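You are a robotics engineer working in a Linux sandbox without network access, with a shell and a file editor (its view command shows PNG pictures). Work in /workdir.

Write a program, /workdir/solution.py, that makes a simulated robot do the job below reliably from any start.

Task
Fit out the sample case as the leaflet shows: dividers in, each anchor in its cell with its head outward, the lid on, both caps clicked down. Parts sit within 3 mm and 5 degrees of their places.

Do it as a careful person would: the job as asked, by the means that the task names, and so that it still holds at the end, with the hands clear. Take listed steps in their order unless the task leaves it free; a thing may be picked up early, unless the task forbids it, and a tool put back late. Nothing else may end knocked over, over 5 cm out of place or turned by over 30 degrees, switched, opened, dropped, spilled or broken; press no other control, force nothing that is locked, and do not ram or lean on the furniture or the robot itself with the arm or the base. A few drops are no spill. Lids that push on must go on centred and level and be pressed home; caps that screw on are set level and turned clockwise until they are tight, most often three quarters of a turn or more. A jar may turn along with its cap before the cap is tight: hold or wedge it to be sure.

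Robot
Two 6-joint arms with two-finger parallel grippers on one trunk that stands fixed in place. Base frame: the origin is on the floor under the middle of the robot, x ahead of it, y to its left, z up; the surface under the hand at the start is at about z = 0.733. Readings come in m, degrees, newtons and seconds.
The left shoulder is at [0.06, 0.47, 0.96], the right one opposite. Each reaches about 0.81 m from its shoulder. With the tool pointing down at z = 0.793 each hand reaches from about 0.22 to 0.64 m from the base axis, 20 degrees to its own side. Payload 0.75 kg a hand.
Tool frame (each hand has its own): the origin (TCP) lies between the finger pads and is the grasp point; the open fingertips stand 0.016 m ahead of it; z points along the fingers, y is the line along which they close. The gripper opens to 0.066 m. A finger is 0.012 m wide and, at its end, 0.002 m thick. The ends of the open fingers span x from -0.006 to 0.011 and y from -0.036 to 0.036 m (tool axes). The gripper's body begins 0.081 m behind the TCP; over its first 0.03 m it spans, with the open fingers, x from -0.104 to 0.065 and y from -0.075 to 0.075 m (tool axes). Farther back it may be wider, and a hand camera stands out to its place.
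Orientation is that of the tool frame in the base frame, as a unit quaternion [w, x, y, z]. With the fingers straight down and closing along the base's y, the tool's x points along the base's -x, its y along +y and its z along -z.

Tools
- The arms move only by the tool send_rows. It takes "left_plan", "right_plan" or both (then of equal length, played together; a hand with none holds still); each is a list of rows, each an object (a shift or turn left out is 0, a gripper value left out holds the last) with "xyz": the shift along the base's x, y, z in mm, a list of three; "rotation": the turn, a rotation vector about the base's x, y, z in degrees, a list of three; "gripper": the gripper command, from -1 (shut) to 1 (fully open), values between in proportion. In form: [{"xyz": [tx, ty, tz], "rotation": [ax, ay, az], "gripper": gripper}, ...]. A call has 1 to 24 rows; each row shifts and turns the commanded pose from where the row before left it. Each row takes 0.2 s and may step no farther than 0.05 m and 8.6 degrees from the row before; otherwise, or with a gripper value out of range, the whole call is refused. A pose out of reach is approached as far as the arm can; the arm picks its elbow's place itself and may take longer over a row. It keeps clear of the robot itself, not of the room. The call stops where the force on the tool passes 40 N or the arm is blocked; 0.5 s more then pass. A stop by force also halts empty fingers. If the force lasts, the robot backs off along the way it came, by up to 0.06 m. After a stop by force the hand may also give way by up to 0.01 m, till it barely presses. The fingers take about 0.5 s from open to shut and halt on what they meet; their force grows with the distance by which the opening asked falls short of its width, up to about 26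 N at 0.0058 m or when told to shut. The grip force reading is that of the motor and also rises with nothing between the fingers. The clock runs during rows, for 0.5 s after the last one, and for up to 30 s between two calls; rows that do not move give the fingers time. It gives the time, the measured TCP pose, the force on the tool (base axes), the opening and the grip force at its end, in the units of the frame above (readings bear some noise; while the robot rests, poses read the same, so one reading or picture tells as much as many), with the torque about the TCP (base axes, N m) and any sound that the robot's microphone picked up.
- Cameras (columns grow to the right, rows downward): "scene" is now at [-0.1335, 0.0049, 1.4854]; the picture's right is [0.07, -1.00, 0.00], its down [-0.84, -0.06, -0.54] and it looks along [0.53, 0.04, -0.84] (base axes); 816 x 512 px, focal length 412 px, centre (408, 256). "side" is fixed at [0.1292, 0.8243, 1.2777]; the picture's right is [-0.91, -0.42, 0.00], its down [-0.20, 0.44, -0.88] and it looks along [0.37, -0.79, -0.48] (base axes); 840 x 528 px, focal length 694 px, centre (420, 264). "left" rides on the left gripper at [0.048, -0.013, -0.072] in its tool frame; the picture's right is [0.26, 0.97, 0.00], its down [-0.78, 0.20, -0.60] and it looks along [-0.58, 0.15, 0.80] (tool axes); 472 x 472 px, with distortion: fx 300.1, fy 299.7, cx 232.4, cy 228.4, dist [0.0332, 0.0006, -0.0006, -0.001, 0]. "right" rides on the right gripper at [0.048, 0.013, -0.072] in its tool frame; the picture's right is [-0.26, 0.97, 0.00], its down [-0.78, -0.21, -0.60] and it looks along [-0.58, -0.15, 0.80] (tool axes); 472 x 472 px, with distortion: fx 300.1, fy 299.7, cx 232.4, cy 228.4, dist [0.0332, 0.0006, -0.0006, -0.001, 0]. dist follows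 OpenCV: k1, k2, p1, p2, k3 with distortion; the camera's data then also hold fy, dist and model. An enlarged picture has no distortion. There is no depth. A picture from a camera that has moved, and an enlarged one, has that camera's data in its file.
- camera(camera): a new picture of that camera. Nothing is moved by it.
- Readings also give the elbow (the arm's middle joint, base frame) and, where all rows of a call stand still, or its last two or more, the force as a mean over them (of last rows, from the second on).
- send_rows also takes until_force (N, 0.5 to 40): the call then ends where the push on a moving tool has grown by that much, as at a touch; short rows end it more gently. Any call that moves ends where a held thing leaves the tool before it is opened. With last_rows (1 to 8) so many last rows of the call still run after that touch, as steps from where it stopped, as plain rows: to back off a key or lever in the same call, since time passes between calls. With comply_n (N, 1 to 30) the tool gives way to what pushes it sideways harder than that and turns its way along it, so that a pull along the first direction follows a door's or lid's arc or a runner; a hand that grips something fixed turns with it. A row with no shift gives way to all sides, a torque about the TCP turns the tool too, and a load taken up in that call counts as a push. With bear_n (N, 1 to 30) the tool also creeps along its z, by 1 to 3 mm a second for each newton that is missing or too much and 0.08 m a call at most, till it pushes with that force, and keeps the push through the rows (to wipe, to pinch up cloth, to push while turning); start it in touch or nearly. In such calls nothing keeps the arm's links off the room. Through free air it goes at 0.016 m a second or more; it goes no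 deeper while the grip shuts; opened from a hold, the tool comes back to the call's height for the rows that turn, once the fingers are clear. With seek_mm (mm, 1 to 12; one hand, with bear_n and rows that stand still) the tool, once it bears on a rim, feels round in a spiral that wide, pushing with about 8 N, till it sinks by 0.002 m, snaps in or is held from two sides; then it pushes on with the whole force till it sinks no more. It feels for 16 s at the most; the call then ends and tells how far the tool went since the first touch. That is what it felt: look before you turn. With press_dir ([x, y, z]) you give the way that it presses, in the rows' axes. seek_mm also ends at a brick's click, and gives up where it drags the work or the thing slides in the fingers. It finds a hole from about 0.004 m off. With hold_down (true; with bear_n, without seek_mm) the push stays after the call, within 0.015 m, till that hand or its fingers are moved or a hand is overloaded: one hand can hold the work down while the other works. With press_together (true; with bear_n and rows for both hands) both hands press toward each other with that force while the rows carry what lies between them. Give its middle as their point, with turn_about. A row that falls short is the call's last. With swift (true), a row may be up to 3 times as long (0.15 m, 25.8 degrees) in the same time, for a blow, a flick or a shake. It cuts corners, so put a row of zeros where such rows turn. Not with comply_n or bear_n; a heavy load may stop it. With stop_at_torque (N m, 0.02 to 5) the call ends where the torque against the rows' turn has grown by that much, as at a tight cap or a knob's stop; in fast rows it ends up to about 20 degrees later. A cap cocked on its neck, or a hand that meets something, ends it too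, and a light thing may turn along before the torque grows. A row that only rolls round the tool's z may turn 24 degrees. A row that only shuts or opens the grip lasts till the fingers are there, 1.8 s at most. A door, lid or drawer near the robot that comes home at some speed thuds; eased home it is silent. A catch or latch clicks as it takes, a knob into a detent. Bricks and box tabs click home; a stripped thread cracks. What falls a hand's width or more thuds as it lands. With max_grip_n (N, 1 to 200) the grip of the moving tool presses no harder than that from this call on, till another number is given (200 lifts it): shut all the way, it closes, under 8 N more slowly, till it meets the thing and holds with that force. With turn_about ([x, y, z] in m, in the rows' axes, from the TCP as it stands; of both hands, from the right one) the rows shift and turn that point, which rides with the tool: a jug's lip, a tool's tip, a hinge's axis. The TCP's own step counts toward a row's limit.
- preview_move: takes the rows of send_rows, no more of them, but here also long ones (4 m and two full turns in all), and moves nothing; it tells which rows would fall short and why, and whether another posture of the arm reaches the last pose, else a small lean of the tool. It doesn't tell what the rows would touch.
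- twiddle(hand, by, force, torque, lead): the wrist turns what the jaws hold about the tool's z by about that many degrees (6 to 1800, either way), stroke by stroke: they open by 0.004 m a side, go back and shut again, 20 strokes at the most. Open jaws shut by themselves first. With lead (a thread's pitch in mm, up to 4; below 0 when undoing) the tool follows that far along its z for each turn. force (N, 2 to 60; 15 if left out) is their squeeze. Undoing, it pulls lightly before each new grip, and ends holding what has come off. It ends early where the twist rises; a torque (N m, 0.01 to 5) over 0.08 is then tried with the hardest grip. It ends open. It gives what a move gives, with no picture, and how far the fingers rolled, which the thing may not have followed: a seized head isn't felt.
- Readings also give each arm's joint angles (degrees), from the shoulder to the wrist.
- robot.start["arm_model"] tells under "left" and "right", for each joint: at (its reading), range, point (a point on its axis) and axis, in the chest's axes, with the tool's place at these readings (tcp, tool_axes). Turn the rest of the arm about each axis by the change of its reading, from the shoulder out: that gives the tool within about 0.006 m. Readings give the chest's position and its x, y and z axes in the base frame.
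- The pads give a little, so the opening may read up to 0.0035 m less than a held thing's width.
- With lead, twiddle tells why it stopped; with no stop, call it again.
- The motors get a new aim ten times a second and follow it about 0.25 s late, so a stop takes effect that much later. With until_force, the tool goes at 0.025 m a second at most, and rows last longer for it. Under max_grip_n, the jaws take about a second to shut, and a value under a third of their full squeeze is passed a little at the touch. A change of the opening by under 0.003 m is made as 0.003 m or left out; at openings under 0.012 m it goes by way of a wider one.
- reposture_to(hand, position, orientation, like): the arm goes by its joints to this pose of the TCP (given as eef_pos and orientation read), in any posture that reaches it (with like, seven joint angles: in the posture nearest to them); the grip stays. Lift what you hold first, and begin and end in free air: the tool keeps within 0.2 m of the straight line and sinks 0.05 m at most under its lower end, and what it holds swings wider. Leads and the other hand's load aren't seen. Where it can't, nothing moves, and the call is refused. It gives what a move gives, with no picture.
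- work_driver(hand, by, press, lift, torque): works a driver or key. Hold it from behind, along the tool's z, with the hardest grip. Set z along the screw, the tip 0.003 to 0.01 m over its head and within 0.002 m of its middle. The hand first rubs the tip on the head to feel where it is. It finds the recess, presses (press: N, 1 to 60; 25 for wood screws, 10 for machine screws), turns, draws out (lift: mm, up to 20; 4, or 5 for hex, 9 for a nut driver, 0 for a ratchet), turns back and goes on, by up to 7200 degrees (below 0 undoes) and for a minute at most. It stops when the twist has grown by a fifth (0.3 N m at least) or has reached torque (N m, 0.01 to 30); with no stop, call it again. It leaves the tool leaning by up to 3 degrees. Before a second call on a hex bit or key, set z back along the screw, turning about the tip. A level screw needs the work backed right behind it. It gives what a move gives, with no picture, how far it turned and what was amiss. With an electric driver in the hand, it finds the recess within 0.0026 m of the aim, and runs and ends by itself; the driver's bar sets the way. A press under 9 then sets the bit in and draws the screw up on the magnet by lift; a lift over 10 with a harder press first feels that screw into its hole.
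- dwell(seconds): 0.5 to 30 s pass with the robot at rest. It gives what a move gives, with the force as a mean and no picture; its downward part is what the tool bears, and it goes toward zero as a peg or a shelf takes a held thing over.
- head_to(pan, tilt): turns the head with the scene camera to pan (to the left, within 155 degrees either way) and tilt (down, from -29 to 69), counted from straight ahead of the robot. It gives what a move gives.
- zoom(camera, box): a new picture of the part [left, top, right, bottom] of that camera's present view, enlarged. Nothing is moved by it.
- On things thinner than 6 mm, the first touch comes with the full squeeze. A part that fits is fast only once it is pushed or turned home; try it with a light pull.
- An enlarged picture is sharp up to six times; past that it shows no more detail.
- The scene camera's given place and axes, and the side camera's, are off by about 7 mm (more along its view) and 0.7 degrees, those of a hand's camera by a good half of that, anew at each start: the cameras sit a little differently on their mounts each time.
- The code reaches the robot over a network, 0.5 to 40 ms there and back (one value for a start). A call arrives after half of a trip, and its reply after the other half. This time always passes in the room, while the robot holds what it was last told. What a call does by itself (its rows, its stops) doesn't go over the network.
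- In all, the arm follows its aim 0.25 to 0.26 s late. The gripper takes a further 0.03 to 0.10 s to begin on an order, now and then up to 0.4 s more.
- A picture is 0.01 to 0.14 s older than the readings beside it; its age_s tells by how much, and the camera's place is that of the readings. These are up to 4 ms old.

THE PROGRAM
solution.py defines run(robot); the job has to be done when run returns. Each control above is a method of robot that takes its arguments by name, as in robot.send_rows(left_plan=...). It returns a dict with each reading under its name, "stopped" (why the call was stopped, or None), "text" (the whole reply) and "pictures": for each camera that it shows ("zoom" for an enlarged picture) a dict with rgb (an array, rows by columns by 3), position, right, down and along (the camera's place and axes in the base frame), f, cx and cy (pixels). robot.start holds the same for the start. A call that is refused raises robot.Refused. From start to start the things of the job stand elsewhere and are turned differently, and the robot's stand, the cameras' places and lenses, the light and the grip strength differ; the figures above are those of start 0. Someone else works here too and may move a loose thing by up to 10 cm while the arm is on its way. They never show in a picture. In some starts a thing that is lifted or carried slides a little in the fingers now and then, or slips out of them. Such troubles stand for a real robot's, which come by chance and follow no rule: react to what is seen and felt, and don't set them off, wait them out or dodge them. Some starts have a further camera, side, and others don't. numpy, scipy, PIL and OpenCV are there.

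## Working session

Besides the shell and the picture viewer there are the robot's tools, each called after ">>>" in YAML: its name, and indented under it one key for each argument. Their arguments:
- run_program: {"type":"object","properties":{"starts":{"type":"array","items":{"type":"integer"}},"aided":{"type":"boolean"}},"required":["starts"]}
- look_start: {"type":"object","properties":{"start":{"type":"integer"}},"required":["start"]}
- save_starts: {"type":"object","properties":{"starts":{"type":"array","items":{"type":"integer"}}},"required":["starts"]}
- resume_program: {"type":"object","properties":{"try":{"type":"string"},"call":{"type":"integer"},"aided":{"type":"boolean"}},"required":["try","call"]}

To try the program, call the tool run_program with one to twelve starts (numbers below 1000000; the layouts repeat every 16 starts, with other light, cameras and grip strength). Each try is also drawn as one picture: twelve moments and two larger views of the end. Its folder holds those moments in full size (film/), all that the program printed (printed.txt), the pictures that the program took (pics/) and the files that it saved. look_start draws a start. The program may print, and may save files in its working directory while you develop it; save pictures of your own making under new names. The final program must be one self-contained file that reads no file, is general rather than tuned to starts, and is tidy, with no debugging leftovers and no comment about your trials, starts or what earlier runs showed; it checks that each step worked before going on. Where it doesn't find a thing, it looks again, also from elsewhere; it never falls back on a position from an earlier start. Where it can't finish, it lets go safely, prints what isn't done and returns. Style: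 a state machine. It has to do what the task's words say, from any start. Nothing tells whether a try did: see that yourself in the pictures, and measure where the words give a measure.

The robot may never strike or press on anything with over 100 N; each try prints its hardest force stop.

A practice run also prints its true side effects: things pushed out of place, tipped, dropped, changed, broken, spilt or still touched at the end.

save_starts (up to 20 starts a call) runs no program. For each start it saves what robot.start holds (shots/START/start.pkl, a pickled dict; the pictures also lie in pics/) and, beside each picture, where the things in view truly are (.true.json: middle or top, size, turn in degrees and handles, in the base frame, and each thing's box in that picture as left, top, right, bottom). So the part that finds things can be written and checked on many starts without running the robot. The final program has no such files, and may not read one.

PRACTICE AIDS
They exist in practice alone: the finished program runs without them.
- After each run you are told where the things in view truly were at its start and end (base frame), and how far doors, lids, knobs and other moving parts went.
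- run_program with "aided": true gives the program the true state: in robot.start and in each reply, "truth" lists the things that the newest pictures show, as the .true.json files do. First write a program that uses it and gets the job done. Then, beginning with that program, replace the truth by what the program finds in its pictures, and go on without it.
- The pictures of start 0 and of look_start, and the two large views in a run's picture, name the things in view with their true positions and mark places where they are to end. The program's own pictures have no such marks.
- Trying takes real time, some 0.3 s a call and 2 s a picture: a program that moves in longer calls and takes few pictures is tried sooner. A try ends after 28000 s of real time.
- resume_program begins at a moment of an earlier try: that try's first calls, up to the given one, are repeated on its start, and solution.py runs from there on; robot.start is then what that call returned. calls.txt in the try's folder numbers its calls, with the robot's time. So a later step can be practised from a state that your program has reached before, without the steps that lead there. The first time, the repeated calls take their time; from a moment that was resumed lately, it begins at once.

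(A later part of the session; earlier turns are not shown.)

```bash
cd /workdir && cat src/40_overview.py src/50_chain.py src/60_arm.py
```

```text
# ------------------------------------------------------------------------------------- table overview

GRID_STEP, GRID_ORIGIN, GRID_SHAPE = 2.5, np.array([100.0, -720.0]), (330, 576)


def cells_of(points):
    """The rows and columns of the table grid under the points."""
    cells = np.rint((np.asarray(points)[..., :2] - GRID_ORIGIN) / GRID_STEP).astype(int)
    return tuple(np.moveaxis(np.clip(cells, 0, np.array(GRID_SHAPE) - 1), -1, 0))


def paint(grid, points, value, origin=GRID_ORIGIN):
    """Fills the convex hull of the points, as seen from above."""
    corners = np.rint((points[:, 1::-1] - origin[::-1]) / GRID_STEP * 16).astype(np.int32)
    cv2.fillConvexPoly(grid, cv2.convexHull(corners), float(value), shift=4)


def grown(grid, distance):
    size = 2 * int(round(distance / GRID_STEP)) + 1
    return cv2.dilate(grid.astype(np.float32), cv2.getStructuringElement(cv2.MORPH_ELLIPSE, (size, size)))


def patch(half_x, half_y, x=0.0, y=0.0):
    return box((x - half_x, x + half_x), (y - half_y, y + half_y), [0])


class Overview:
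    """The table as seen from above, put together from views of one camera."""

    def __init__(self, views, table=None):
        self.views, self.layers = views, {}
        self.table = self.find_table() if table is None else table

    def colours(self, height):
        """The colour seen at each cell of a level plane."""
        if height not in self.layers:
            places = np.dstack([np.dstack(np.indices(GRID_SHAPE)) * GRID_STEP + GRID_ORIGIN,
                                np.full(GRID_SHAPE, height)])
            tint = np.full(GRID_SHAPE + (3,), 9, np.float32)
            for view in self.views:
                pixels = view.project(places)
                seen = view.contains(pixels, 1)
                tint[seen] = view.tints(view.sample(pixels)[seen])
            distance = np.array([unlikeness(tint, colour) + 2 * np.log(PALETTE[colour, 3:6].prod() / 3e-4)
                                 for colour in range(PAPER)])
            self.layers[height] = np.where(distance.min(axis=0) < 30, distance.argmin(axis=0), UNKNOWN)
        return self.layers[height]

    def find_table(self):
        """The cells that lie on the table."""
        green = cv2.erode(np.uint8(self.colours(0) == TABLE), np.ones((5, 5), np.uint8))
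        _, labels, stats, _ = cv2.connectedComponentsWithStats(green)
        cells = np.argwhere((labels > 0) & (stats[labels, cv2.CC_STAT_AREA] > 2000))
        grid = np.zeros(GRID_SHAPE, np.float32)
        paint(grid, cells * GRID_STEP + GRID_ORIGIN, 1)
        return grid > 0

    def covered(self, bodies, height):
        """The cells of a level plane at which the bodies are seen."""
        grid, eye = np.zeros(GRID_SHAPE, np.float32), self.views[0].camera.world()[:3, 3]
        for body in bodies:
            pose = body.world()
            for piece in body.shape.pieces:
                rays = apply(pose, piece) - eye
                if rays[:, 2].max() < 0:
                    paint(grid, eye + rays * (height - eye[2]) / np.minimum(rays[:, 2:], -20), 1)
        return grown(grid, 3) > 0

    def search(self, pattern, height, known, count=1, turns=60):
        """The likeliest poses of a pattern, best first, each with a score of up to 1.

        The pattern lists colours and patches: these colours are on these patches and not around them.
        """
        free = ~self.covered(known, height)
        evidence = [(np.isin(self.colours(height), colours) & free).astype(np.float32) for colours, _ in pattern]
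        radius = max(np.linalg.norm(np.vstack(patches), axis=1).max() for _, patches in pattern)
        half = int(radius / GRID_STEP) + 8
        best, best_yaw = np.zeros(GRID_SHAPE, np.float32), np.zeros(GRID_SHAPE)
        for yaw in np.arange(turns * len(pattern)) * np.pi / turns:
            score = 0
            for seen, (_, patches) in zip(evidence, pattern):
                inside = np.zeros((2 * half + 1,) * 2, np.float32)
                for corners in patches:
                    paint(inside, apply(turn(z=yaw), corners), 1, np.full(2, -half * GRID_STEP))
                around = grown(inside, 16) - grown(inside, 7)
                score = score + cv2.filter2D(seen, -1, inside / inside.sum() - around / around.sum()) / len(pattern)
            best_yaw[score > best] = yaw
            best = np.maximum(best, score)
        found, best = [], best * self.table
        while len(found) < count and best.max() > 0.15:
            cell = np.unravel_index(best.argmax(), GRID_SHAPE)
            pose = shift(*(np.array(cell) * GRID_STEP + GRID_ORIGIN)) @ turn(z=best_yaw[cell])
            found.append((pose, float(best[cell])))
            size = np.abs(np.vstack([corners for _, patches in pattern for corners in patches])).max(axis=0)
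            paint(best, apply(pose, patch(size[0] + 14, size[1] + 12)), 0)
        return found


# ----------------------------------------------------------------------------------------- kinematics

JOINTS = [0, 1, 3, 4, 5, 6]
WRIST_BEHIND = 200.0


def downward(yaw, lean=0.0):
    """The hand's axes, fingers down and camera toward yaw. A positive lean takes the wrist away from that side."""
    return turn(z=yaw) @ turn(x=np.pi) @ turn(y=lean)


def wrist_of(pose):
    return pose[:3, 3] - WRIST_BEHIND * pose[:3, 2]


class Chain:
    """The six joints of an arm, in the base frame."""

    def __init__(self, start, side):
        model = start["arm_model"][side]
        chest = pose_of(np.array(start["chest position"]) * 1000, np.array(start["chest axes"]).T)
        self.at = np.array(model["at"])[JOINTS] * DEG
        self.limits = np.array(model["range"])[JOINTS] * DEG
        self.points = apply(chest, np.array(model["point"])[JOINTS] * 1000)
        self.axes = np.array([unit(chest[:3, :3] @ model["axis"][j]) for j in JOINTS])
        axes = Rotation.from_matrix(chest[:3, :3] @ np.array(model["tool_axes"]).T).as_matrix()
        self.tool = pose_of(apply(chest, np.array(model["tcp"]) * 1000), axes)

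    @property
    def shoulder(self):
        return self.points[1]

    def adjusted(self, errors):
        """The chain in the table's frame, given the errors of its joints' zeros, its base and its tool."""
        base, other = moved(np.eye(4), errors[6:12]) @ shift(z=-USUAL_TABLE_HEIGHT), copy.copy(self)
        other.at = self.at - errors[:6]
        other.points, other.axes = apply(base, self.points), self.axes @ base[:3, :3].T
        other.tool = base @ self.tool @ shift(*errors[12:])
        return other

    def forward(self, joints):
        """The tool's pose, and its shift and turn per radian of each joint."""
        pose, points, axes = np.eye(4), [], []
        for point, axis, angle in zip(self.points, self.axes, joints - self.at):
            points.append(apply(pose, point))
            axes.append(pose[:3, :3] @ axis)
            swing = rotation(axis * angle)
            pose = pose @ pose_of(point - swing @ point, swing)
        pose = pose @ self.tool
        return pose, np.hstack([np.cross(axes, pose[:3, 3] - points), axes]).T

    def stretch(self, pose):
        """How far the wrist is from the shoulder."""
        return norm(wrist_of(pose) - self.shoulder)

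    def solve(self, goal):
        """The joint angles, with the elbow up and the wrist bent down, that come nearest to a pose."""
        joints = np.array([0, 20, 90, 0, 0, 0]) * DEG
        swing = bearing(wrist_of(goal) - self.shoulder) - bearing(wrist_of(self.tool) - self.shoulder)
        joints[0] = self.at[0] + self.axes[0, 2] * wrap(swing)
        for _ in range(12):
            pose, rates = self.forward(joints)
            miss = wrist_of(goal) - wrist_of(pose)
            if norm(miss) < 1:
                break
            wrist_rates = rates[:3, :3] - WRIST_BEHIND * np.cross(rates[3:, :3].T, pose[:3, 2]).T
            joints[:3] += np.clip(np.linalg.solve(wrist_rates, miss), -0.5, 0.5)
            joints[2] = max(joints[2], 5 * DEG)
        pose, rates = self.forward(joints)
        roll, bend = rates[3:, 3], rates[3:, 4]
        wrist = np.column_stack([roll, bend, np.cross(roll, bend)])
        joints[3:] = Rotation.from_matrix(wrist.T @ goal[:3, :3] @ pose[:3, :3].T @ wrist).as_euler("XYX")
        return self.refine(goal, joints)

    def refine(self, goal, joints):
        for _ in range(2):
            pose, rates = self.forward(joints)
            joints = joints + np.clip(np.linalg.solve(rates, difference(goal, pose)), -0.1, 0.1)
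        return joints

    def strain(self, pose):
        """0 for a pose that the arm takes with ease, 1 at the bounds of what it should be asked."""
        if self.stretch(pose) > 600:
            return 1 + (self.stretch(pose) - 590) / 70
        joints = self.solve(pose)
        room = np.minimum(joints - self.limits[:, 0], self.limits[:, 1] - joints).min() / DEG
        return max(0.0, (self.stretch(pose) - 520) / 70, (22 - room) / 12,
                   (abs(joints[3]) / DEG - 65) / 20, (28 - joints[4] / DEG) / 14)


class Calibration:
    """Learns an arm's true chain from the poses in which its hand was seen."""

    PRIOR = np.r_[np.array([1, 1.1, 1.2, 2, 1.8, 2.8]) * DEG, spread(10, 10, 8, 0.2, 0.2, 0.7), 2, 1, 1]
    NOISE = spread(1.2, 1.2, 1.2, 0.25, 0.25, 0.25)

    def __init__(self, chain):
        self.given, self.sightings = chain, []
        self.errors, self.covariance = np.zeros(15), np.diag(self.PRIOR ** 2)
        self.chain = chain.adjusted(self.errors)

    def predict(self, joints):
        """The hand's pose, and its shift and turn per unit of each error."""
        pose, rates = self.chain.forward(joints)
        base = np.eye(6)
        base[:3, 3:] = np.cross(np.eye(3), pose[:3, 3]).T
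        return pose, np.hstack([rates, base, np.vstack([pose[:3, :3], np.zeros((3, 3))])])

    def doubt(self, joints):
        """The covariance of the predicted pose."""
        rates = self.predict(joints)[1]
        return rates @ self.covariance @ rates.T + np.diag(self.NOISE ** 2)

    def learn(self, joints, pose, covariance):
        self.sightings = [s for s in self.sightings if norm(s[0] - joints) > 8 * DEG][-50:]
        self.sightings.append((joints, pose, np.linalg.inv(covariance + np.diag(self.NOISE ** 2))))
        for _ in range(3):
            matrix, vector = np.diag(1 / self.PRIOR ** 2), -self.errors / self.PRIOR ** 2
            for at, seen, weight in self.sightings:
                predicted, rates = self.predict(at)
                miss = difference(seen, predicted)
                weight = weight / np.sqrt(1 + miss @ weight @ miss / 16)
                matrix, vector = matrix + rates.T @ weight @ rates, vector + rates.T @ weight @ miss
            self.covariance = np.linalg.inv(matrix)
            self.errors = self.errors + self.covariance @ vector
            self.chain = self.given.adjusted(self.errors)


# ----------------------------------------------------------------------------------------------- arms

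PINCH = shift(5.4, 0, FINGERTIP)  # the point between the fingertips, in the tool's frame


class Setback(Exception):
    """A step has not worked out."""


class Link:
    """The robot's controls and its latest readings."""

    def __init__(self, robot):
        self.robot, self.readings = robot, robot.start

    def act(self, control, **arguments):
        try:
            self.readings = getattr(self.robot, control)(**arguments)
        except self.robot.Refused as refusal:
            raise Setback(f"{control} was refused: {refusal}") from refusal
        return self.readings

    def picture(self, camera, part=None):
        """A picture without distortion of a camera's whole view, or of a part of it."""
        height, width = self.robot.start["pictures"][camera]["rgb"].shape[:2]
        return self.robot.zoom(camera=camera, box=part or [0, 0, width, height])["pictures"]["zoom"]


class Drive:
    """Takes an arm's joints to given angles in spite of their sag and friction."""

    FRICTION = np.array([0.23, 0.71, 0.41, 0.07, 0.06, 0.30]) * DEG
    STIFFNESS = np.array([43, 265, 227, 10, 37, 10]) * 1000  # N mm per radian

    def __init__(self, link, side):
        self.link, self.side, self.chain = link, side, Chain(link.robot.start, side)
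        self.command, self.gain = self.command_for(self.joints()), 0.9

    def reading(self, name):
        return np.array(self.link.readings[f"{self.side}_{name}"])

    def pose(self):
        return pose_of(self.reading("eef_pos") * 1000,
                       Rotation.from_quat(np.roll(self.reading("orientation"), -1)).as_matrix())

    def joints(self):
        return self.chain.refine(self.pose(), self.reading("joint angles")[JOINTS] * DEG)

    def command_for(self, joints, heading=0.0):
        """The pose to ask for so that the joints, coming along with the given signs, stop at these angles."""
        pose, rates = self.chain.forward(joints)
        hand = WRIST_BEHIND * np.cross(rates[3:].T, pose[:3, 2])[:, 2] / 300
        wrist = rates[2] / 300 - hand
        sag = [0, 0.833 * wrist[1] - 0.342 * wrist[2] + 0.103 * hand[1] - 0.175,
               0.601 * wrist[2] + 0.442 * hand[2] + 0.06, 0.74 * hand[3], 0, 0]
        return self.chain.forward(joints + np.array(sag) * DEG + heading * self.FRICTION)[0]

    def rows_to(self, command):
        step, self.command = difference(command, self.command), command
        count = int(max(norm(step[:3]) / 48, norm(step[3:]) / (8.4 * DEG))) + 1
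        return [{"xyz": (step[:3] / count).tolist(), "rotation": (step[3:] / count / DEG).tolist()}
                for _ in range(count)]

    def rows_along(self, path):
        reached, heading, rows = self.joints(), np.zeros(6), []
        for joints in path:
            moving = np.abs(joints - reached) > 0.03 * DEG
            heading, reached = np.where(moving, np.sign(joints - reached), heading), np.where(moving, joints, reached)
            rows += self.rows_to(self.command_for(joints, heading))
        return rows

    def send(self, rows, **options):
        """Plays the rows. Where they end early, the commanded pose is known only roughly afterwards."""
        for first in range(0, len(rows), 24):
            reply = self.link.act("send_rows", **{f"{self.side}_plan": rows[first:first + 24]}, **options)
            reason = reply["stopped"] or ("out of reach" if "out of reach" in reply["text"] else None)
            if reason:
                self.command, self.gain = self.command_for(self.joints()), 0.9
                raise Setback(f"the {self.side} arm stopped: {reason}")

    def trim(self, wanted):
        """Learns from the miss at the end of a move through free air."""
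        miss = difference(self.pose(), self.chain.forward(wanted)[0])
        limit = spread(16, 16, 16, 3, 3, 3) * self.gain ** 2
        self.command = moved(self.command, np.clip(miss * self.gain, -limit, limit))
        self.gain = max(0.25, self.gain * 0.7)


class Arm:
    """An arm with its hand and camera, steered in the table's frame."""

    def __init__(self, link, side):
        self.link, self.side, self.sign = link, side, 1 if side == "left" else -1
        self.drive = Drive(link, side)
        self.calibration, self.correction = Calibration(self.drive.chain), np.zeros(6)
        self.hand, self.forearm = Body("hand", palm_shape()), Body("forearm", forearm_shape())
        self.fingers = [Body("finger", finger_shape(k, UNKNOWN, 1.0), parent=self.hand) for k in (-1, 1)]
        self.bodies = [self.hand, self.forearm] + self.fingers
        picture = link.picture(side)
        self.camera = Camera(side, picture, inverse(self.drive.pose()) @ given_pose(picture), self.hand)
        self.held, self.grip = None, Frame(PINCH, self.hand)
        self.update()

    @property
    def chain(self):
        return self.calibration.chain

    @property
    def gap(self):
        return float(self.drive.reading("finger_gap")) * 1000

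    def update(self):
        self.hand.pose = moved(self.chain.forward(self.drive.joints())[0], self.correction)
        for k, finger in zip((-1, 1), self.fingers):
            finger.pose = shift(y=k * self.gap / 2)
        wrist = wrist_of(self.hand.pose)
        back = unit(self.drive.reading("elbow") * 1000 - USUAL_TABLE_HEIGHT * UP - wrist)
        self.forearm.pose = shift(*wrist) @ turn(z=bearing(back)) @ turn(y=-np.arcsin(back[2]))

    def seen_at(self, covariance):
        """Takes over the hand's pose as just fitted, with its covariance in the hand's axes."""
        joints, axes = self.drive.joints(), block_diag(self.hand.pose[:3, :3], self.hand.pose[:3, :3])
        self.calibration.learn(joints, self.hand.pose, axes @ covariance @ axes.T)
        self.correction = difference(self.hand.pose, self.chain.forward(joints)[0])

    def view(self, points=None):
        """The whole view of the hand's camera, or a close-up of some points."""
        return View(self.camera, self.link.picture(self.side, None if points is None else self.camera.box_around(points)))

    def within_reach(self, pose):
        """The pose, drawn toward the shoulder if the arm would have to stretch out for it."""
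        inward = unit((self.chain.shoulder - wrist_of(pose)) * [1, 1, 0])
        return shift(*inward * max(0, self.chain.stretch(pose) - 594)) @ pose

    def path(self, goals, pace, start=None):
        """Joint angles, one set for each row, on straight lines through the goals, slowing down at each."""
        path = [self.drive.joints() if start is None else self.chain.solve(start)]
        for goal in (moved(goal, -self.correction) for goal in goals):
            first, last = path[-1], self.chain.solve(goal)
            origin = self.chain.forward(first)[0]
            way = difference(goal, origin)
            count = int(max(norm(way[:3]) / pace, max(norm(way[3:]), abs(last - first)[5]) / (5.5 * DEG))) + 2
            for share in (1 - np.cos(np.pi * np.arange(1, count) / count)) / 2:
                joints = first + (last - first) * share
                pose = pose_of(origin[:3, 3] + way[:3] * share, self.chain.forward(joints)[0][:3, :3])
                path.append(self.chain.solve(pose) if self.chain.stretch(pose) < 595 else joints)
            path.append(last)
        return path[1:]

    def go(self, *goals, gap=None, pace=28, free=True):
        """Moves the hand through the goals, by about pace mm a row. free tells that it will touch nothing."""
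        path = self.path(goals, pace)
        rows = self.drive.rows_along(path) + [{}, {}]
        if gap is not None:
            rows[0]["gripper"] = 2 * gap / FULL_GAP - 1
        self.play(rows)
        if free:
            self.drive.trim(path[-1])

    def is_at(self, goal, points, tolerance):
        """Whether points of the hand's frame are within the tolerance (level, upright) of their places at the goal."""
        miss = apply(self.hand.pose, points) - apply(goal, points)
        return np.linalg.norm(miss[:, :2], axis=1).max() < tolerance[0] and np.abs(miss[:, 2]).max() < tolerance[1]

    def settle(self, goal, points, tolerance):
        """Goes to a goal nearby, with a few more tries if the readings show a miss."""
        for _ in range(4):
            self.go(goal, pace=6)
            if self.is_at(goal, points, tolerance):
                break

    def press(self, force):
        """Presses straight down with the fingertips, by about force N, and eases off. Gives what was heard."""
        joints = self.drive.joints()
        pose, rates = self.drive.chain.forward(joints)
        give = rates.T @ np.r_[-UP, np.cross(pose[:3, :3] @ PINCH[:3, 3], -UP)] / Drive.STIFFNESS
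        forces = np.linspace(0, force, int(force / 2.5) + 2)
        for stroke, heading in ((forces, np.sign(give)), (forces[::-2], 0.0), ([0], 0.0)):
            self.play([row for step in stroke
                       for row in self.drive.rows_to(self.drive.command_for(joints + give * step, heading))] + [{}])

    def hold(self, part):
        """From now on the part moves with the hand, by way of the grip, in which it may slide."""
        self.held, self.grip.pose = part, PINCH
        part.place(part.world(), self.grip)

    def set_gap(self, gap):
        self.play([{"gripper": 2 * gap / FULL_GAP - 1}, {}])

    def play(self, rows, **options):
        try:
            self.drive.send(rows, **options)
        finally:
            self.update()

    def park_pose(self):
        """Out of the way, with the camera looking across the table between the open fingers."""
        return shift(290, self.sign * 520, 300) @ downward(self.sign * 108 * DEG)

    def find_camera(self):
        """Measures where the camera sits on the hand, from how it sees the fingers."""
        fingers = [Body("finger", finger_shape(k, BLACK), shift(y=k * self.gap / 2), self.hand) for k in (-1, 1)]
        view, given, results = self.view(), self.camera.pose, []
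        for offset in sorted(itertools.product((0, -11, 11, -22, 22), (0, -11, 11, -22, 22), (0, -14, 14)), key=norm):
            self.camera.pose = given @ shift(*offset)
            Fit([view], fingers, fingers, {self.camera: spread(8, 8, 8)}, 12)
            fit = Fit([view], fingers, fingers, {self.camera: spread(5, 5, 5, 0.3, 0.3, 0.3)}, 4)
            results.append((fit.share(), self.camera.pose))
            if fit.share() > 0.7:
                break
        share, pose = max(results, key=first)
        self.camera.pose = pose if share > 0.4 else given
        return share > 0.4
```

```bash
cd /workdir && cat src/70_parts.py src/80_bench.py
```

```text
# ---------------------------------------------------------------------------------------------- parts

HALF_TURN = turn(z=np.pi)

Grasp = collections.namedtuple("Grasp", "pose width gap cost")
Grasp.__doc__ = "The hand's pose in a part's frame, the part's width there, the opening to come with, and a handicap."


def pinch(point, yaw, lean=0, tilt=0, depth=3.0):
    """The hand's pose with its fingertips a little past a point. Angles in degrees.

    It leans about the line along which it closes; a tilt takes that line out of the level.
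    """
    return (shift(*point) @ downward(yaw * DEG) @ turn(x=tilt * DEG) @ turn(y=lean * DEG)
            @ shift(z=depth) @ inverse(PINCH))


class Part(Body):
    """A thing on the table. Its pose counts only while it is found.

    pattern, height and turns tell how to search an overview for it, and lies how it may rest on a spot found so.
    seats are the poses in the case in which it is where it belongs. play is how far a look may correct its pose.
    """

    pattern, height, turns, lies, seats = None, 0, 36, (np.eye(4),), ()
    play, symmetries = spread(0.5, 0.5, rz=0.5), [np.eye(4)]

    def __init__(self, name, shape):
        super().__init__(name, shape)
        self.found = False
        self.bounds = Shape([(UNKNOWN, box(*zip(shape.low, shape.high)))]).wireframe(15)

    def middle(self):
        return apply(self.world(), (self.shape.low + self.shape.high) / 2)

    def corners(self, margin=0.0):
        return apply(self.world(), box(*zip(self.shape.low - margin, self.shape.high + margin)))

    def ends(self):
        """The points of the part that must be right when it goes into its seat."""
        return np.array([[self.shape.low[0], 0, 0], [self.shape.high[0], 0, 0]])

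    def grasps(self, final):
        """The ways to take it: for putting it into its seat if final, else for setting it down elsewhere."""
        return []

    def hand_for(self, seat, grasp):
        """The pose of a hand that holds the part so, when the part is in its seat."""
        return seat @ grasp


class Leaflet(Part):
    pattern = [(range(WOOD, PAPER), [patch(222, 40)])]
    lies = [turn(z=k * np.pi / 2) @ shift(x=-40) for k in (-1, 1)]


class Case(Part):
    pattern, height = [((FELT,), [patch(CASE_X - 14, CASE_Y - 14)])], 21
    lies = (np.eye(4), turn(z=np.pi / 2))

    def grasps(self, final):
        spots = [((x, k * (CASE_Y - WALL / 2)), 0) for x in (-80, -50, -20, 20, 50, 80) for k in (-1, 1)]
        spots += [((k * (CASE_X - WALL / 2), y), 90) for y in (-66, -38, 38, 66) for k in (-1, 1)]
        return [Grasp(pinch((*point, RIM - 15), yaw + flip, lean), WALL, 26, abs(lean) / 100)
                for point, yaw in spots for flip in (0, 180) for lean in (0, -12, 12, -25, 25, -38)]

    @staticmethod
    def distances(points):
        """How far points of the case's frame lie outside its outline, seen from above."""
        sizes = np.abs(points[..., :2])
        return np.minimum(*[np.linalg.norm(np.maximum(sizes - half, 0), axis=-1)
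                            for half in ([CASE_X, CASE_Y], [PIN_X + 9, 12])])


class Rack(Part):
    pattern, height = [((RED,), [patch(CROSS_HALF, 9, y=-52)]), ((WHITE,), [patch(LONG_HALF, 48, y=13)])], 22


class Divider(Part):
    play, symmetries = spread(0.5, 0.1, rx=0.3, rz=0.05), [np.eye(4), HALF_TURN]
    entry, slack = RIM - FLOOR, 14

    def __init__(self, slot):
        self.slot, self.cross = shift(y=RACK_PITCH * (slot - 2), z=RACK_FLOOR), slot == 0
        if self.cross:
            super().__init__("cross divider", divider_shape(RED, CROSS_HALF, GROOVES, True))
            self.seats = [shift(z=FLOOR) @ turn(z=np.pi / 2)]
        else:
            super().__init__(f"long divider {slot}", divider_shape(WHITE, LONG_HALF, (0.0,), False))
            self.seats = [shift(y=y, z=FLOOR) for y in GROOVES]

    def grasps(self, final):
        return [Grasp(pinch((x, 0, DIVIDER_HEIGHT - 11), yaw, lean), 3, 17, abs(lean) / 60 + abs(x) / 100)
                for x in ((0, -36, 36) if self.cross else (-20, 20, -40, 40))
                for yaw in (0, 180) for lean in (0, -10, 10, -20, 20, -30)]


class Anchor(Part):
    height, turns = 10, 24
    entry, slack = RIM - FLOOR, 3.2

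    def __init__(self, metal, head):
        super().__init__(f"{METAL_NAME[metal]} {head} anchor", anchor_shape(metal, head))
        self.metal, self.head, self.pattern = metal, head, [((metal,), [patch(46, 4.5)])]
        self.round = head not in ("eye", "hook")
        self.lies = [lying_anchor(head), HALF_TURN @ lying_anchor(head)]
        self.seats = [shift(CELL_X[metal], CELL_Y[head], FLOOR) @ self.lies[CELL_X[metal] < 0]]

    def grasps(self, final):
        point = (min(0, WASHER_AT[self.head] - 21), 0, 0)
        leans = (0, -9, 9, -17, 17, -24, 24, -32) if final else (0, -12, 12, -24, 24, -34, 34, -44, -52)
        tilts = (0,) if final and not self.round else (0, -15, 15, -28, 28, -36, 36)
        return [Grasp(pinch(point, yaw, lean, tilt, 3.5 - abs(tilt) / 30), 2 * SLEEVE_RADIUS, 30 - abs(tilt) / 4,
                      abs(lean) / 100 + abs(tilt) / 30) for yaw in (0, 180) for lean in leans for tilt in tilts]

    def hand_for(self, seat, grasp):
        """A round anchor is rolled so that the hand has no tilt."""
        return seat @ turn(x=-np.arctan(grasp[2, 1] / grasp[1, 1]) if self.round else 0) @ grasp


class Lid(Part):
    pattern = [((RED,), [patch(LID_X, 2, y=k * (LID_Y - 4)) for k in (-1, 1)]
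                + [patch(2, LID_Y, x=k * (LID_X - 4)) for k in (-1, 1)])]
    height, turns = 3, 90
    seats, symmetries = [shift(z=RIM)], [np.eye(4), HALF_TURN]
    entry, slack = PIN_TOP - RIM, 18

    def grasps(self, final):
        ways = [(90, 2 * HANDLE_X, 32, 0), (0, 2 * HANDLE_Y, FULL_GAP, 1)]
        return [Grasp(pinch((0, 0, HANDLE_TOP - 9), yaw + flip, lean), width, gap, cost + abs(lean) / 60)
                for yaw, width, gap, cost in ways for flip in (0, 180) for lean in (0, -10, 10, -20, 20, -30, 30, -42)]


class Cap(Part):
    pattern, height, turns = [((BLACK,), [lathe([(0, 8)], 2)])], 10, 1
    seats = [shift(x=k * PIN_X, z=RIM + LID_PANE) for k in (-1, 1)]
    entry, slack = PIN_TOP - RIM - LID_PANE, 14
    play, symmetries = spread(0.5, 0.5), [turn(z=yaw * DEG) for yaw in range(0, 360, 30)]

    def grasps(self, final):
        return [Grasp(pinch((0, 0, 10), yaw, lean), 2 * CAP_RADIUS, 36, abs(lean) / 50)
                for yaw in range(0, 360, 15) for lean in ((0, -12, 12, -24) if final else (0, -20, 20, -35, 35, -45, -53))]


# ---------------------------------------------------------------------------------------------- bench

TILES = [box((x, x + 390), (y, y + 440), (0, 40)) for x in (150, 500) for y in (-640, -220, 200)]
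SEEN = 0.5  # the share of its outline by which a thing counts as seen


class Bench:
    """Knows where the things on the table are, and keeps that up to date by looking."""

    def __init__(self, link, arms):
        self.link, self.arms = link, arms
        self.leaflet, self.case = Leaflet("leaflet", leaflet_shape()), Case("case", case_shape())
        self.rack, self.lid = Rack("rack", rack_shape()), Lid("lid", lid_shape())
        self.dividers = [Divider(slot) for slot in range(5)]
        self.anchors = [Anchor(metal, head) for metal in CELL_X for head in CELL_Y]
        self.caps = [Cap(f"{which} cap", cap_shape()) for which in ("first", "second")]
        self.parts = [self.leaflet, self.case, self.rack, *self.dividers, *self.anchors, self.lid, *self.caps]
        self.camera, self.platform, self.table = None, None, None
        self.levelled, self.label_seen = False, False

    def aim_head(self):
        self.link.act("head_to", pan=0, tilt=52)
        picture = self.link.picture("scene")
        self.camera = Camera("scene", picture, raised(given_pose(picture), -USUAL_TABLE_HEIGHT))
        self.platform = Body("platform", platform_shape(), inverse(given_pose(picture)), self.camera)
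        View(self.camera, picture)

    def found(self):
        return [part for part in self.parts if part.found]

    def bodies(self):
        return self.found() + [self.platform] + [body for arm in self.arms for body in arm.bodies]

    def close_up(self, points):
        return View(self.camera, self.link.picture("scene", self.camera.box_around(points)))

    # Finding things

    def survey(self):
        """Looks over the whole table with the head's camera."""
        overview = Overview([self.close_up(tile) for tile in TILES], self.table)
        self.confirm(overview.views)
        self.find_missing(overview)

    def confirm(self, views):
        """Forgets the things that should be in sight and are not."""
        for part in self.found():
            fit = Fit(views, [part], self.bodies(), {part: spread(2, 2, rz=2)}, 4)
            if len(fit.misfits()) > 20 and fit.share() < SEEN:
                fit.undo()
                part.found = False

    def find_missing(self, overview):
        for part in (self.case, self.rack, self.lid, self.leaflet):
            if not part.found:
                self.find(part, overview)
        if not self.levelled:
            self.level(overview)
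        for metal in CELL_X:
            self.find_anchors([a for a in self.anchors if a.metal == metal and not a.found], overview)
        for cap in self.caps:
            if not cap.found:
                self.find(cap, overview)

    def level(self, overview):
        """Corrects the head camera's height and tilt so that the big things lie flat on the table."""
        if not self.case.found:
            raise Setback("the case is not in sight")
        free = {part: spread(20, 20, rz=2) if part.parent is None else spread(2, 0.3) for part in self.found()}
        for reach in (6, 3):
            Fit(overview.views, [part for part in self.found() if part is not self.leaflet], self.bodies(),
                {**free, self.camera: spread(3, 3, 15, 1, 1, 1)}, reach)
        overview.layers.clear()
        self.table = overview.table = overview.find_table()
        self.levelled = True

    def try_spot(self, part, spot, views):
        """Fits a part that is not found yet at a spot. Gives the share of its outline seen there, and its pose."""
        targets = [other for other in self.parts if part in other.lineage()]
        free = {part: spread(8, 8, rz=6)}
        if not self.levelled:
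            free[self.camera] = spread(0, 0, 15)
        reaches, results = (25, 12, 4) if part.shape.high[1] > 50 else (12, 4), []
        for lie in part.lies:
            part.place(spot @ lie)
            fits = [Fit(views, targets, self.bodies() + targets, free, reach) for reach in reaches]
            results.append((fits[-1].share(), part.pose))
            fits[0].undo()
        return max(results, key=first)

    def find(self, part, overview):
        group = [part]
        if part is self.rack:
            group += [divider for divider in self.dividers if not divider.found]
            for divider in group[1:]:
                divider.pose, divider.parent = divider.slot, part
        for spot, _ in overview.search(part.pattern, part.height, self.bodies(), 3, part.turns):
            share, part.pose = self.try_spot(part, spot, overview.views)
            if share > SEEN:
                for member in group:
                    member.found = True
                return

    def find_anchors(self, anchors, overview):
        """Finds anchors of one metal, and tells them apart by their outlines."""
        if not anchors:
            return
        spots = overview.search(anchors[0].pattern, Anchor.height, self.bodies(), len(anchors) + 1, Anchor.turns)
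        results = []
        for spot, _ in spots:
            views = overview.views
            if views[0].camera is self.camera:
                views = [self.close_up(apply(spot, patch(60, 20)))]
            results.append([self.try_spot(anchor, spot, views) for anchor in anchors])
        shares = np.array([[share for share, _ in row] for row in results]).reshape(-1, len(anchors))
        for row, column in zip(*linear_sum_assignment(-np.maximum(shares, 0.6))):
            anchors[column].pose, anchors[column].found = results[row][column][1], shares[row, column] > 0.6

    # Looking from a hand

    def scenery(self):
        return [part for part in self.found() if all(part is not arm.held for arm in self.arms)]

    def locate_hand(self, arm, view, depth=200):
        """Fits a hand's pose to what its camera sees at about that depth. Tells whether it fitted."""
        doubt, predicted = arm.calibration.doubt(arm.drive.joints()), arm.hand.pose
        deviations = np.repeat([np.sqrt(np.trace(doubt[k:k + 3, k:k + 3]) / 3) for k in (0, 3)], 3)
        reach = min(25.0, 2.5 * (deviations[0] + depth * deviations[3]))
        guesses = np.random.default_rng(0).multivariate_normal(np.zeros(6), 2 * doubt, 24 if deviations[0] > 4 else 0)
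        results = []
        for guess in [np.zeros(6), *guesses]:
            arm.hand.pose = moved(predicted, guess)
            for distance in (reach, 8) if reach > 8 else (reach,):
                fit = Fit([view], self.scenery(), self.bodies(), {arm.hand: deviations}, distance)
            results.append((fit.share(), arm.hand.pose))
            if fit.share() > 0.7:
                break
        share, pose = max(results, key=first)
        arm.hand.pose = pose if share > 0.4 else predicted
        return share > 0.4

    def refit(self, part, frame, views, play, guesses):
        """Fits a part by moving a frame, from where that is and from guesses around it. Gives the best fit."""
        start, results = frame.pose, []
        for guess in [np.eye(4), *guesses]:
            frame.pose = start @ guess
            for reach in (5, 3):
                fit = Fit(views, [part], self.bodies(), {frame: play}, reach)
            results.append((fit.share() - 0.01 * bool(results), frame.pose, fit))
            if fit.share() > 0.93:
                break
        _, frame.pose, fit = max(results, key=first)
        return fit

    def follow(self, part, view):
        """Refits a thing that may have shifted a little on the table, in a view of the head's camera."""
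        for reach in (3, 12, 25):
            before = part.pose
            Fit([view], [part], self.bodies(), {part: spread(reach, reach, rz=reach / 3)}, reach)
            fit = Fit([view], [part], self.bodies(), {part: spread(1, 1, rz=0.3)}, 3)
            if len(fit.misfits()) < 20 or fit.share() > 0.72:
                return
            part.pose = before
        raise Setback(f"the {part.name} is not where it was")

    def look(self, arm, part=None):
        """Measures the hand, the part that it holds or is about to take, and what lies around them."""
        around = arm.hand.pose[:3, 3] if part is None else part.middle()
        at_case = part is not None and norm(around - self.case.middle()) < 170
        views = [arm.view(), self.close_up(self.case.corners(35) if at_case else
                                           apply(shift(*around[:2], 30), patch(130, 200)))]
        free = {other: other.play for other in self.scenery()}
        free[arm.hand] = spread(2, 2, 2, 0.6, 0.6, 0.6)
        if at_case:
            self.follow(self.case, views[1])
            other = self.arms[arm is self.arms[0]]
            other.update()
            view = other.view(apply(self.case.world(), box((-125, 125), (-100, 100), (0, 70))))
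            if self.locate_hand(other, view, 600):
                views.append(view)
                free[other.hand] = free[arm.hand]
        if not self.locate_hand(arm, views[0]) and part is None:
            raise Setback(f"the {arm.side} camera does not see what it should")
        if part is not None:
            slides = [shift(x=-5), shift(x=5)]
            if part is arm.held:
                fit = self.refit(part, arm.grip, views, spread(3, 0.4, 3, 1, 4, 0.5), slides)
                free[arm.grip] = spread(1, 0.3, 1, 0.5, 1, 0.3)
            else:
                fit = self.refit(part, part, views, part.play * 6, slides)
            if fit.share() < 0.4:
                raise Setback(f"the {part.name} is not where it was")
        fit = Fit(views, self.found(), self.bodies(), free, 3)
        arm.seen_at(fit.covariance(arm.hand))
        return fit
```

```bash
cd /workdir && cat src/85_plans.py src/88_work.py
```

```text
# ---------------------------------------------------------------------------------------------- plans

Plan = collections.namedtuple("Plan", "arm part grasp target final")
Plan.__doc__ = "Which arm takes which part how, and its target: a seat in the case if final, else a pose on the table."

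MAX_STRAIN = 1.13


class Planner:
    """Chooses grasps, places and ways that the arms can manage without touching anything else."""

    def __init__(self, bench):
        self.bench, self.arms = bench, bench.arms
        self.palm = palm_shape().wireframe(14)
        self.fingers = {k: finger_shape(k, BLACK).wireframe(4) for k in (-1, 1)}

    def hand_points(self, gap):
        return np.vstack([self.palm] + [points + [0, k * gap / 2, 0] for k, points in self.fingers.items()])

    def clearance(self, points, ignore=(), limit=20.0):
        """How near the points come to the things on the table and to the robot's platform."""
        return min(body.shape.distance(apply(inverse(body.world()), points), limit)
                   for body in self.bench.scenery() + [self.bench.platform] if body not in ignore)

    def effort(self, arm, pose, gap, ignore):
        """What speaks against holding the hand so: strain and lack of room."""
        strain = arm.chain.strain(pose)
        if strain > MAX_STRAIN:
            return np.inf
        points = apply(pose, self.hand_points(gap))
        room = min(self.clearance(points, ignore), points[:len(self.palm), 2].min())
        return strain ** 2 + max(0, 1 - room / 8) ** 2 * 3 if room > 0 else np.inf

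    def plans(self, part, targets, final):
        """Yields the ways to take a part to targets, given as (handicap, pose), the easiest first.

        The poses are seats in the case if final, else they are counted from the table.
        """
        picks = [(grasp.cost + self.effort(arm, part.world() @ grasp.pose, grasp.gap, [part]), arm, grasp)
                 for arm, grasp in itertools.product(self.arms, part.grasps(final))]
        picks = sorted((pick for pick in picks if pick[0] < np.inf), key=first)[:None if final else 10]
        options = sorted(((cost + handicap, arm, grasp, target) for cost, arm, grasp in picks
                          for handicap, target in targets), key=first)
        ready = []
        for cost, arm, grasp, target in options:
            while ready and ready[0][0] <= cost:
                yield ready.pop(0)[1]
            if final:
                put = raised(part.hand_for(self.bench.case.world() @ target, grasp.pose), 24)
            else:
                put = part.hand_for(target, grasp.pose)
            cost += self.effort(arm, put, grasp.width if final else grasp.gap, [part])
            cost += 0.03 * norm(difference(put, part.world() @ grasp.pose)[3:])
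            if cost < np.inf:
                ready = sorted(ready + [(cost, Plan(arm, part, grasp, target, final))], key=first)
        yield from (plan for _, plan in ready)

    def seat_plan(self, part, seats):
        return next(self.plans(part, [(0, seat @ symmetry) for seat in seats for symmetry in part.symmetries], True), None)

    def free_places(self, part, case_poses):
        """Poses on the table, with handicaps, in which a part is easy to take and clear of the case in all its poses."""
        taken = np.float32(~self.bench.table)
        taken[:cells_of([225, 0])[0]] = 1
        for other in self.bench.found():
            if other is not part:
                paint(taken, other.corners(12 if other.shape.high[2] > 25 else 0), 1)
        for pose in case_poses:
            paint(taken, apply(pose, patch(PIN_X + 20, CASE_Y + 20)), 1)
        room = cv2.distanceTransform(np.uint8(taken == 0), cv2.DIST_L2, 5) * GRID_STEP
        spots = np.array(list(itertools.product(range(260, 620, 10), range(-600, 601, 10))), float)
        stretch = np.min([np.linalg.norm(spots - arm.chain.shoulder[:2], axis=1) for arm in self.arms], axis=0)
        way = np.linalg.norm(spots - part.middle()[:2], axis=1)
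        places = []
        for yaw in np.arange(-180, 180, 30) * DEG:
            lie = turn(z=yaw_of(part.world()) + yaw) @ part.lies[0]
            line = apply(lie, np.linspace(*part.ends(), 7))[:, :2]
            free = np.minimum(room[cells_of(spots[:, None] + line)].min(axis=1) + 10, room[cells_of(spots)])
            cost = way / 500 + np.maximum(0, 50 - free) / 15 + np.maximum(0, stretch - 490) / 60
            cost[(free < 30) | (stretch > 600) | (stretch < 240)] = np.inf
            for _ in range(12):
                if cost.min() < np.inf:
                    places.append((cost.min(), shift(*spots[cost.argmin()]) @ lie))
                    cost[np.linalg.norm(spots - spots[cost.argmin()], axis=1) < 70] = np.inf
        return places

    def aside_plan(self, part, seats, case_poses):
        """A way to set a part down so that it can go on to one of its seats once the case is in its last pose."""
        case, lid = self.bench.case, self.bench.lid
        places = self.free_places(part, case_poses)
        if isinstance(part, Cap) and lid.parent is case:
            places += [(1, lid.world() @ shift(x, y, LID_PANE) @ turn(z=yaw * DEG))
                       for x in (-40, 40) for y in (-50, 50) for yaw in range(0, 360, 30)]
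        fallback, dead_ends = None, []
        for plan in self.plans(part, places, False):
            if all(norm(difference(plan.target, other) / spread(150, 150, 30, 40, 40, 40)) > 1 for other in dead_ends):
                with part.imagined_at(plan.target), case.imagined_at(case_poses[-1]):
                    if self.seat_plan(part, seats):
                        return plan
                fallback = fallback or plan
                dead_ends += [plan.target @ symmetry for symmetry in part.symmetries]
        return fallback

    def route(self, arm, goal):
        """Waypoints to a goal: up, across at the lowest height that is clear, and down."""
        points, start = self.hand_points(arm.gap), arm.hand.pose
        if arm.held:
            points = np.vstack([points, apply(arm.grip.pose @ arm.held.pose, arm.held.bounds)])
        for height in (65, 90, 120, 160):
            ends = [arm.within_reach(raised(pose, max(0, height - apply(pose, points)[:, 2].min())))
                    for pose in (start, goal)]
            poses = [arm.chain.forward(joints)[0] for joints in arm.path(ends[1:], 40, ends[0])]
            if self.clearance(np.vstack([apply(pose, points) for pose in poses])) > 14:
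                break
        return ends

    # Moving the case

    def case_stretch(self, pose):
        """How far the arms must stretch, leaning the hands a little, to fill the case at a pose."""
        def stretch(part_middles, points, give):
            arm = min(self.arms, key=lambda arm: norm(arm.chain.shoulder - np.mean(part_middles, axis=0)))
            offsets = np.abs(apply(inverse(pose), arm.chain.shoulder) - points)[:, :2]
            return np.linalg.norm(np.maximum(offsets - give, 0), axis=1).max()

        bench = self.bench
        return max(stretch([anchor.middle() for anchor in bench.anchors[:1]], patch(55.5, 72), (55, 0)),
                   stretch([bench.rack.middle()], patch(0, 54), (55, 0)),
                   stretch([bench.rack.middle()], patch(0, 0), (0, 35)))

    def case_way(self):
        """The poses through which to slide the case into reach, and the small parts that lie in that way."""
        bench, start = self.bench, self.bench.case.world()
        others = [part for part in bench.found() if bench.case not in part.lineage()]
        outlines = [apply(part.world(), part.bounds[part.bounds[:, 2] == part.shape.low[2]]) for part in others]
        points, firsts = np.vstack(outlines), np.cumsum([0] + [len(outline) for outline in outlines[:-1]])
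        small = np.array([isinstance(part, (Anchor, Cap)) for part in others])

        def gaps(pose):
            return np.minimum.reduceat(Case.distances(apply(inverse(pose), points)), firsts)

        def cost_of(goal):
            cells, feet = apply(goal, patch(55.5, 72)), apply(goal, patch(CASE_X - 30, CASE_Y - 35))
            if cells[:, 0].min() < 272 or not bench.table[cells_of(feet)].all():
                return np.inf
            return max(self.case_stretch(goal), 545) + norm(difference(goal, start) / spread(40, 40, 40, 10, 10, 10))

        goals = [shift(x, y) @ turn(z=yaw_of(start) + yaw * DEG)
                 for x in range(345, 430, 8) for y in range(-80, 101, 10) for yaw in range(-90, 91, 10)]
        best, margins = (cost_of(start) - 10, [start], []), np.minimum(gaps(start) - 2, 12)
        for cost, goal in sorted(((cost_of(goal), goal) for goal in goals), key=first):
            if cost >= best[0]:
                break
            for lag, swerve in ((1, 0), (2, 0), (0.6, 0), (1, -40), (1, 40)):
                way = [shift(y=swerve * np.sin(t * np.pi))
                       @ moved(start, difference(goal, start) * np.repeat([t, t ** lag], 3)) for t in np.arange(11) / 10]
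                blocking = (np.min([gaps(pose) for pose in way], axis=0) < margins) | (gaps(goal) < 20)
                total = cost + 4 * blocking.sum() + abs(lag - 1) + abs(swerve) / 10
                if total < best[0] and not np.any(blocking & ~small):
                    best = total, way, list(itertools.compress(others, blocking))
        return best[1:]

    def case_plan(self, way):
        """The hold on a wall of the case with which an arm gets farthest along a way, and that part of the way."""
        case, options = self.bench.case, []
        for arm, grasp in itertools.product(self.arms, case.grasps(False)):
            count = next((i for i, pose in enumerate(way) if arm.chain.stretch(pose @ grasp.pose) > 595), len(way))
            if count > 2:
                lever = np.cross(grasp.pose[:3, 3], unit((inverse(way[0]) @ way[count - 1] @ grasp.pose - grasp.pose)[:3, 3]))
                options.append((grasp.cost + abs(lever[2]) / 80 + (len(way) - count) / 2, arm, grasp, count))
        best_cost, best = np.inf, None
        for cost, arm, grasp, count in sorted(options, key=first):
            for i in (0, count - 1, count // 2):
                if cost < best_cost:
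                    cost += self.effort(arm, way[i] @ grasp.pose, grasp.gap, [case]) / 2
            if cost < best_cost:
                best_cost, best = cost, Plan(arm, case, grasp, way[:count], False)
        return best



# ------------------------------------------------------------------------------------------- handling

FINGERTIPS = np.array([[5.4, -10, FINGERTIP], [5.4, 10, FINGERTIP]])


class Worker:
    """Carries out plans, and looks before and after each step."""

    def __init__(self, bench, planner):
        self.bench, self.planner, self.arms = bench, planner, bench.arms

    def park(self, arm):
        if norm(difference(arm.park_pose(), arm.hand.pose)[:3]) > 70:
            arm.go(*self.planner.route(arm, arm.park_pose()), gap=FULL_GAP, pace=32)

    def travel(self, arm, goal, gap=None):
        """Takes a hand through free air to a pose, with the other arm out of the way."""
        for other in self.arms:
            if other is not arm:
                self.park(other)
        goal = arm.within_reach(goal)
        up, over = self.planner.route(arm, goal)
        arm.go(up)
        arm.go(over, goal, gap=gap)

    def line_up(self, arm, part, goal, points, tolerance):
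        """Looks and moves by turns until points of the hand's frame are where goal() wants them."""
        for attempt in range(7):
            self.bench.look(arm, part)
            if arm.is_at(goal(), points(), np.array(tolerance) * (1 + attempt / 8)):
                return
            arm.settle(goal(), points(), np.array(tolerance) * 0.8)
        raise Setback(f"the {arm.side} hand does not come to rest at the {part.name}")

    def grip(self, plan):
        arm, part, grasp = plan.arm, plan.part, plan.grasp

        def above(height):
            return lambda: raised(part.world() @ grasp.pose, height)

        self.travel(arm, above(32)(), grasp.gap)
        self.line_up(arm, part, above(24), lambda: FINGERTIPS, (2.5, 12))
        arm.settle(above(0)(), FINGERTIPS, (1.0, 0.8))
        self.line_up(arm, part, above(0), lambda: FINGERTIPS, (1.3, 1.0))
        arm.set_gap(0)
        if not grasp.width - 4.5 < arm.gap < grasp.width + 2:
            raise Setback(f"the {arm.side} hand has not got hold of the {part.name}")

    def take(self, plan):
        self.grip(plan)
        plan.arm.hold(plan.part)
        plan.arm.go(plan.arm.within_reach(raised(plan.arm.hand.pose, 25)), pace=8)

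    def aim(self, plan, height):
        """The pose of the hand in which the part that it holds is at a height over its target."""
        target = self.bench.case.world() @ plan.target if plan.final else plan.target
        return raised(plan.part.hand_for(target, inverse(plan.part.world()) @ plan.arm.hand.pose), height)

    def hover(self, plan, height, tolerance):
        arm, part = plan.arm, plan.part
        self.line_up(arm, part, lambda: self.aim(plan, height),
                     lambda: apply(inverse(arm.hand.pose) @ part.world(), part.ends()), tolerance)

    def height(self, plan):
        """Looks how far the higher end of the part is over its seat."""
        part = plan.part
        self.bench.look(plan.arm, part)
        return (apply(part.world(), part.ends()) - apply(self.bench.case.world() @ plan.target, part.ends()))[:, 2].max()

    def thread(self, plan):
        """Lowers the held part into its grooves or onto its pins. Where it catches, it is lifted and tried again."""
        arm, entry = plan.arm, plan.part.entry
        for _ in range(8):
            self.hover(plan, entry + 4, (1.3, 2.5))
            arm.go(self.aim(plan, entry + 2), self.aim(plan, entry - 5), pace=2.5, free=False)
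            if self.height(plan) < entry - 0.9:
                arm.go(self.aim(plan, entry - 11), pace=2.5, free=False)
                if self.height(plan) < entry - 4:
                    arm.go(self.aim(plan, -1), pace=4, free=False)
                    return
            arm.go(raised(arm.hand.pose, 7), pace=4, free=False)
        raise Setback(f"the {plan.part.name} does not go in")

    def let_go(self, plan, gap):
        """Opens the hand, takes the part to lie at its target, and rises."""
        arm, part = plan.arm, plan.part
        arm.set_gap(gap)
        arm.held, part.pose, part.parent = None, plan.target, self.bench.case if plan.final else None
        arm.go(arm.within_reach(raised(arm.hand.pose, 30)), pace=8)

    def set_aside(self, plan):
        self.take(plan)
        self.travel(plan.arm, self.aim(plan, 16))
        self.hover(plan, 12, (6, 10))
        plan.arm.go(self.aim(plan, -1), pace=5, free=False)
        self.let_go(plan, plan.grasp.gap)
        self.bench.look(plan.arm, plan.part)

    def seat(self, plan):
        arm, part = plan.arm, plan.part
        self.take(plan)
        home = self.lower(plan, part.stages)
        if part.push:
            arm.go(raised(home, -1), pace=4, free=False)
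            arm.press(part.push)
        self.let_go(plan, arm.gap + part.slack)
        self.bench.look(arm, part)

    def slide_case(self, plan):
        arm, case = plan.arm, plan.part
        self.grip(plan)
        hold, lag = inverse(case.world()) @ arm.hand.pose, np.zeros(6)
        for pose in plan.target[1:] + plan.target[-1:]:
            aim, before = moved(pose, lag), arm.hand.pose
            arm.go(aim @ hold, pace=6, free=False)
            case.pose = flat(arm.hand.pose @ inverse(before) @ case.pose)
            self.bench.follow(case, self.bench.close_up(case.corners(35)))
            lag = difference(aim, case.pose)
            if np.abs(lag / spread(25, 25, 1, 1, 1, 8)).max() > 1:
                break
        arm.go(arm.hand.pose, free=False)
        arm.set_gap(plan.grasp.gap)
        arm.go(arm.within_reach(raised(arm.hand.pose, 45)), pace=10)
        self.bench.look(arm, case)
```

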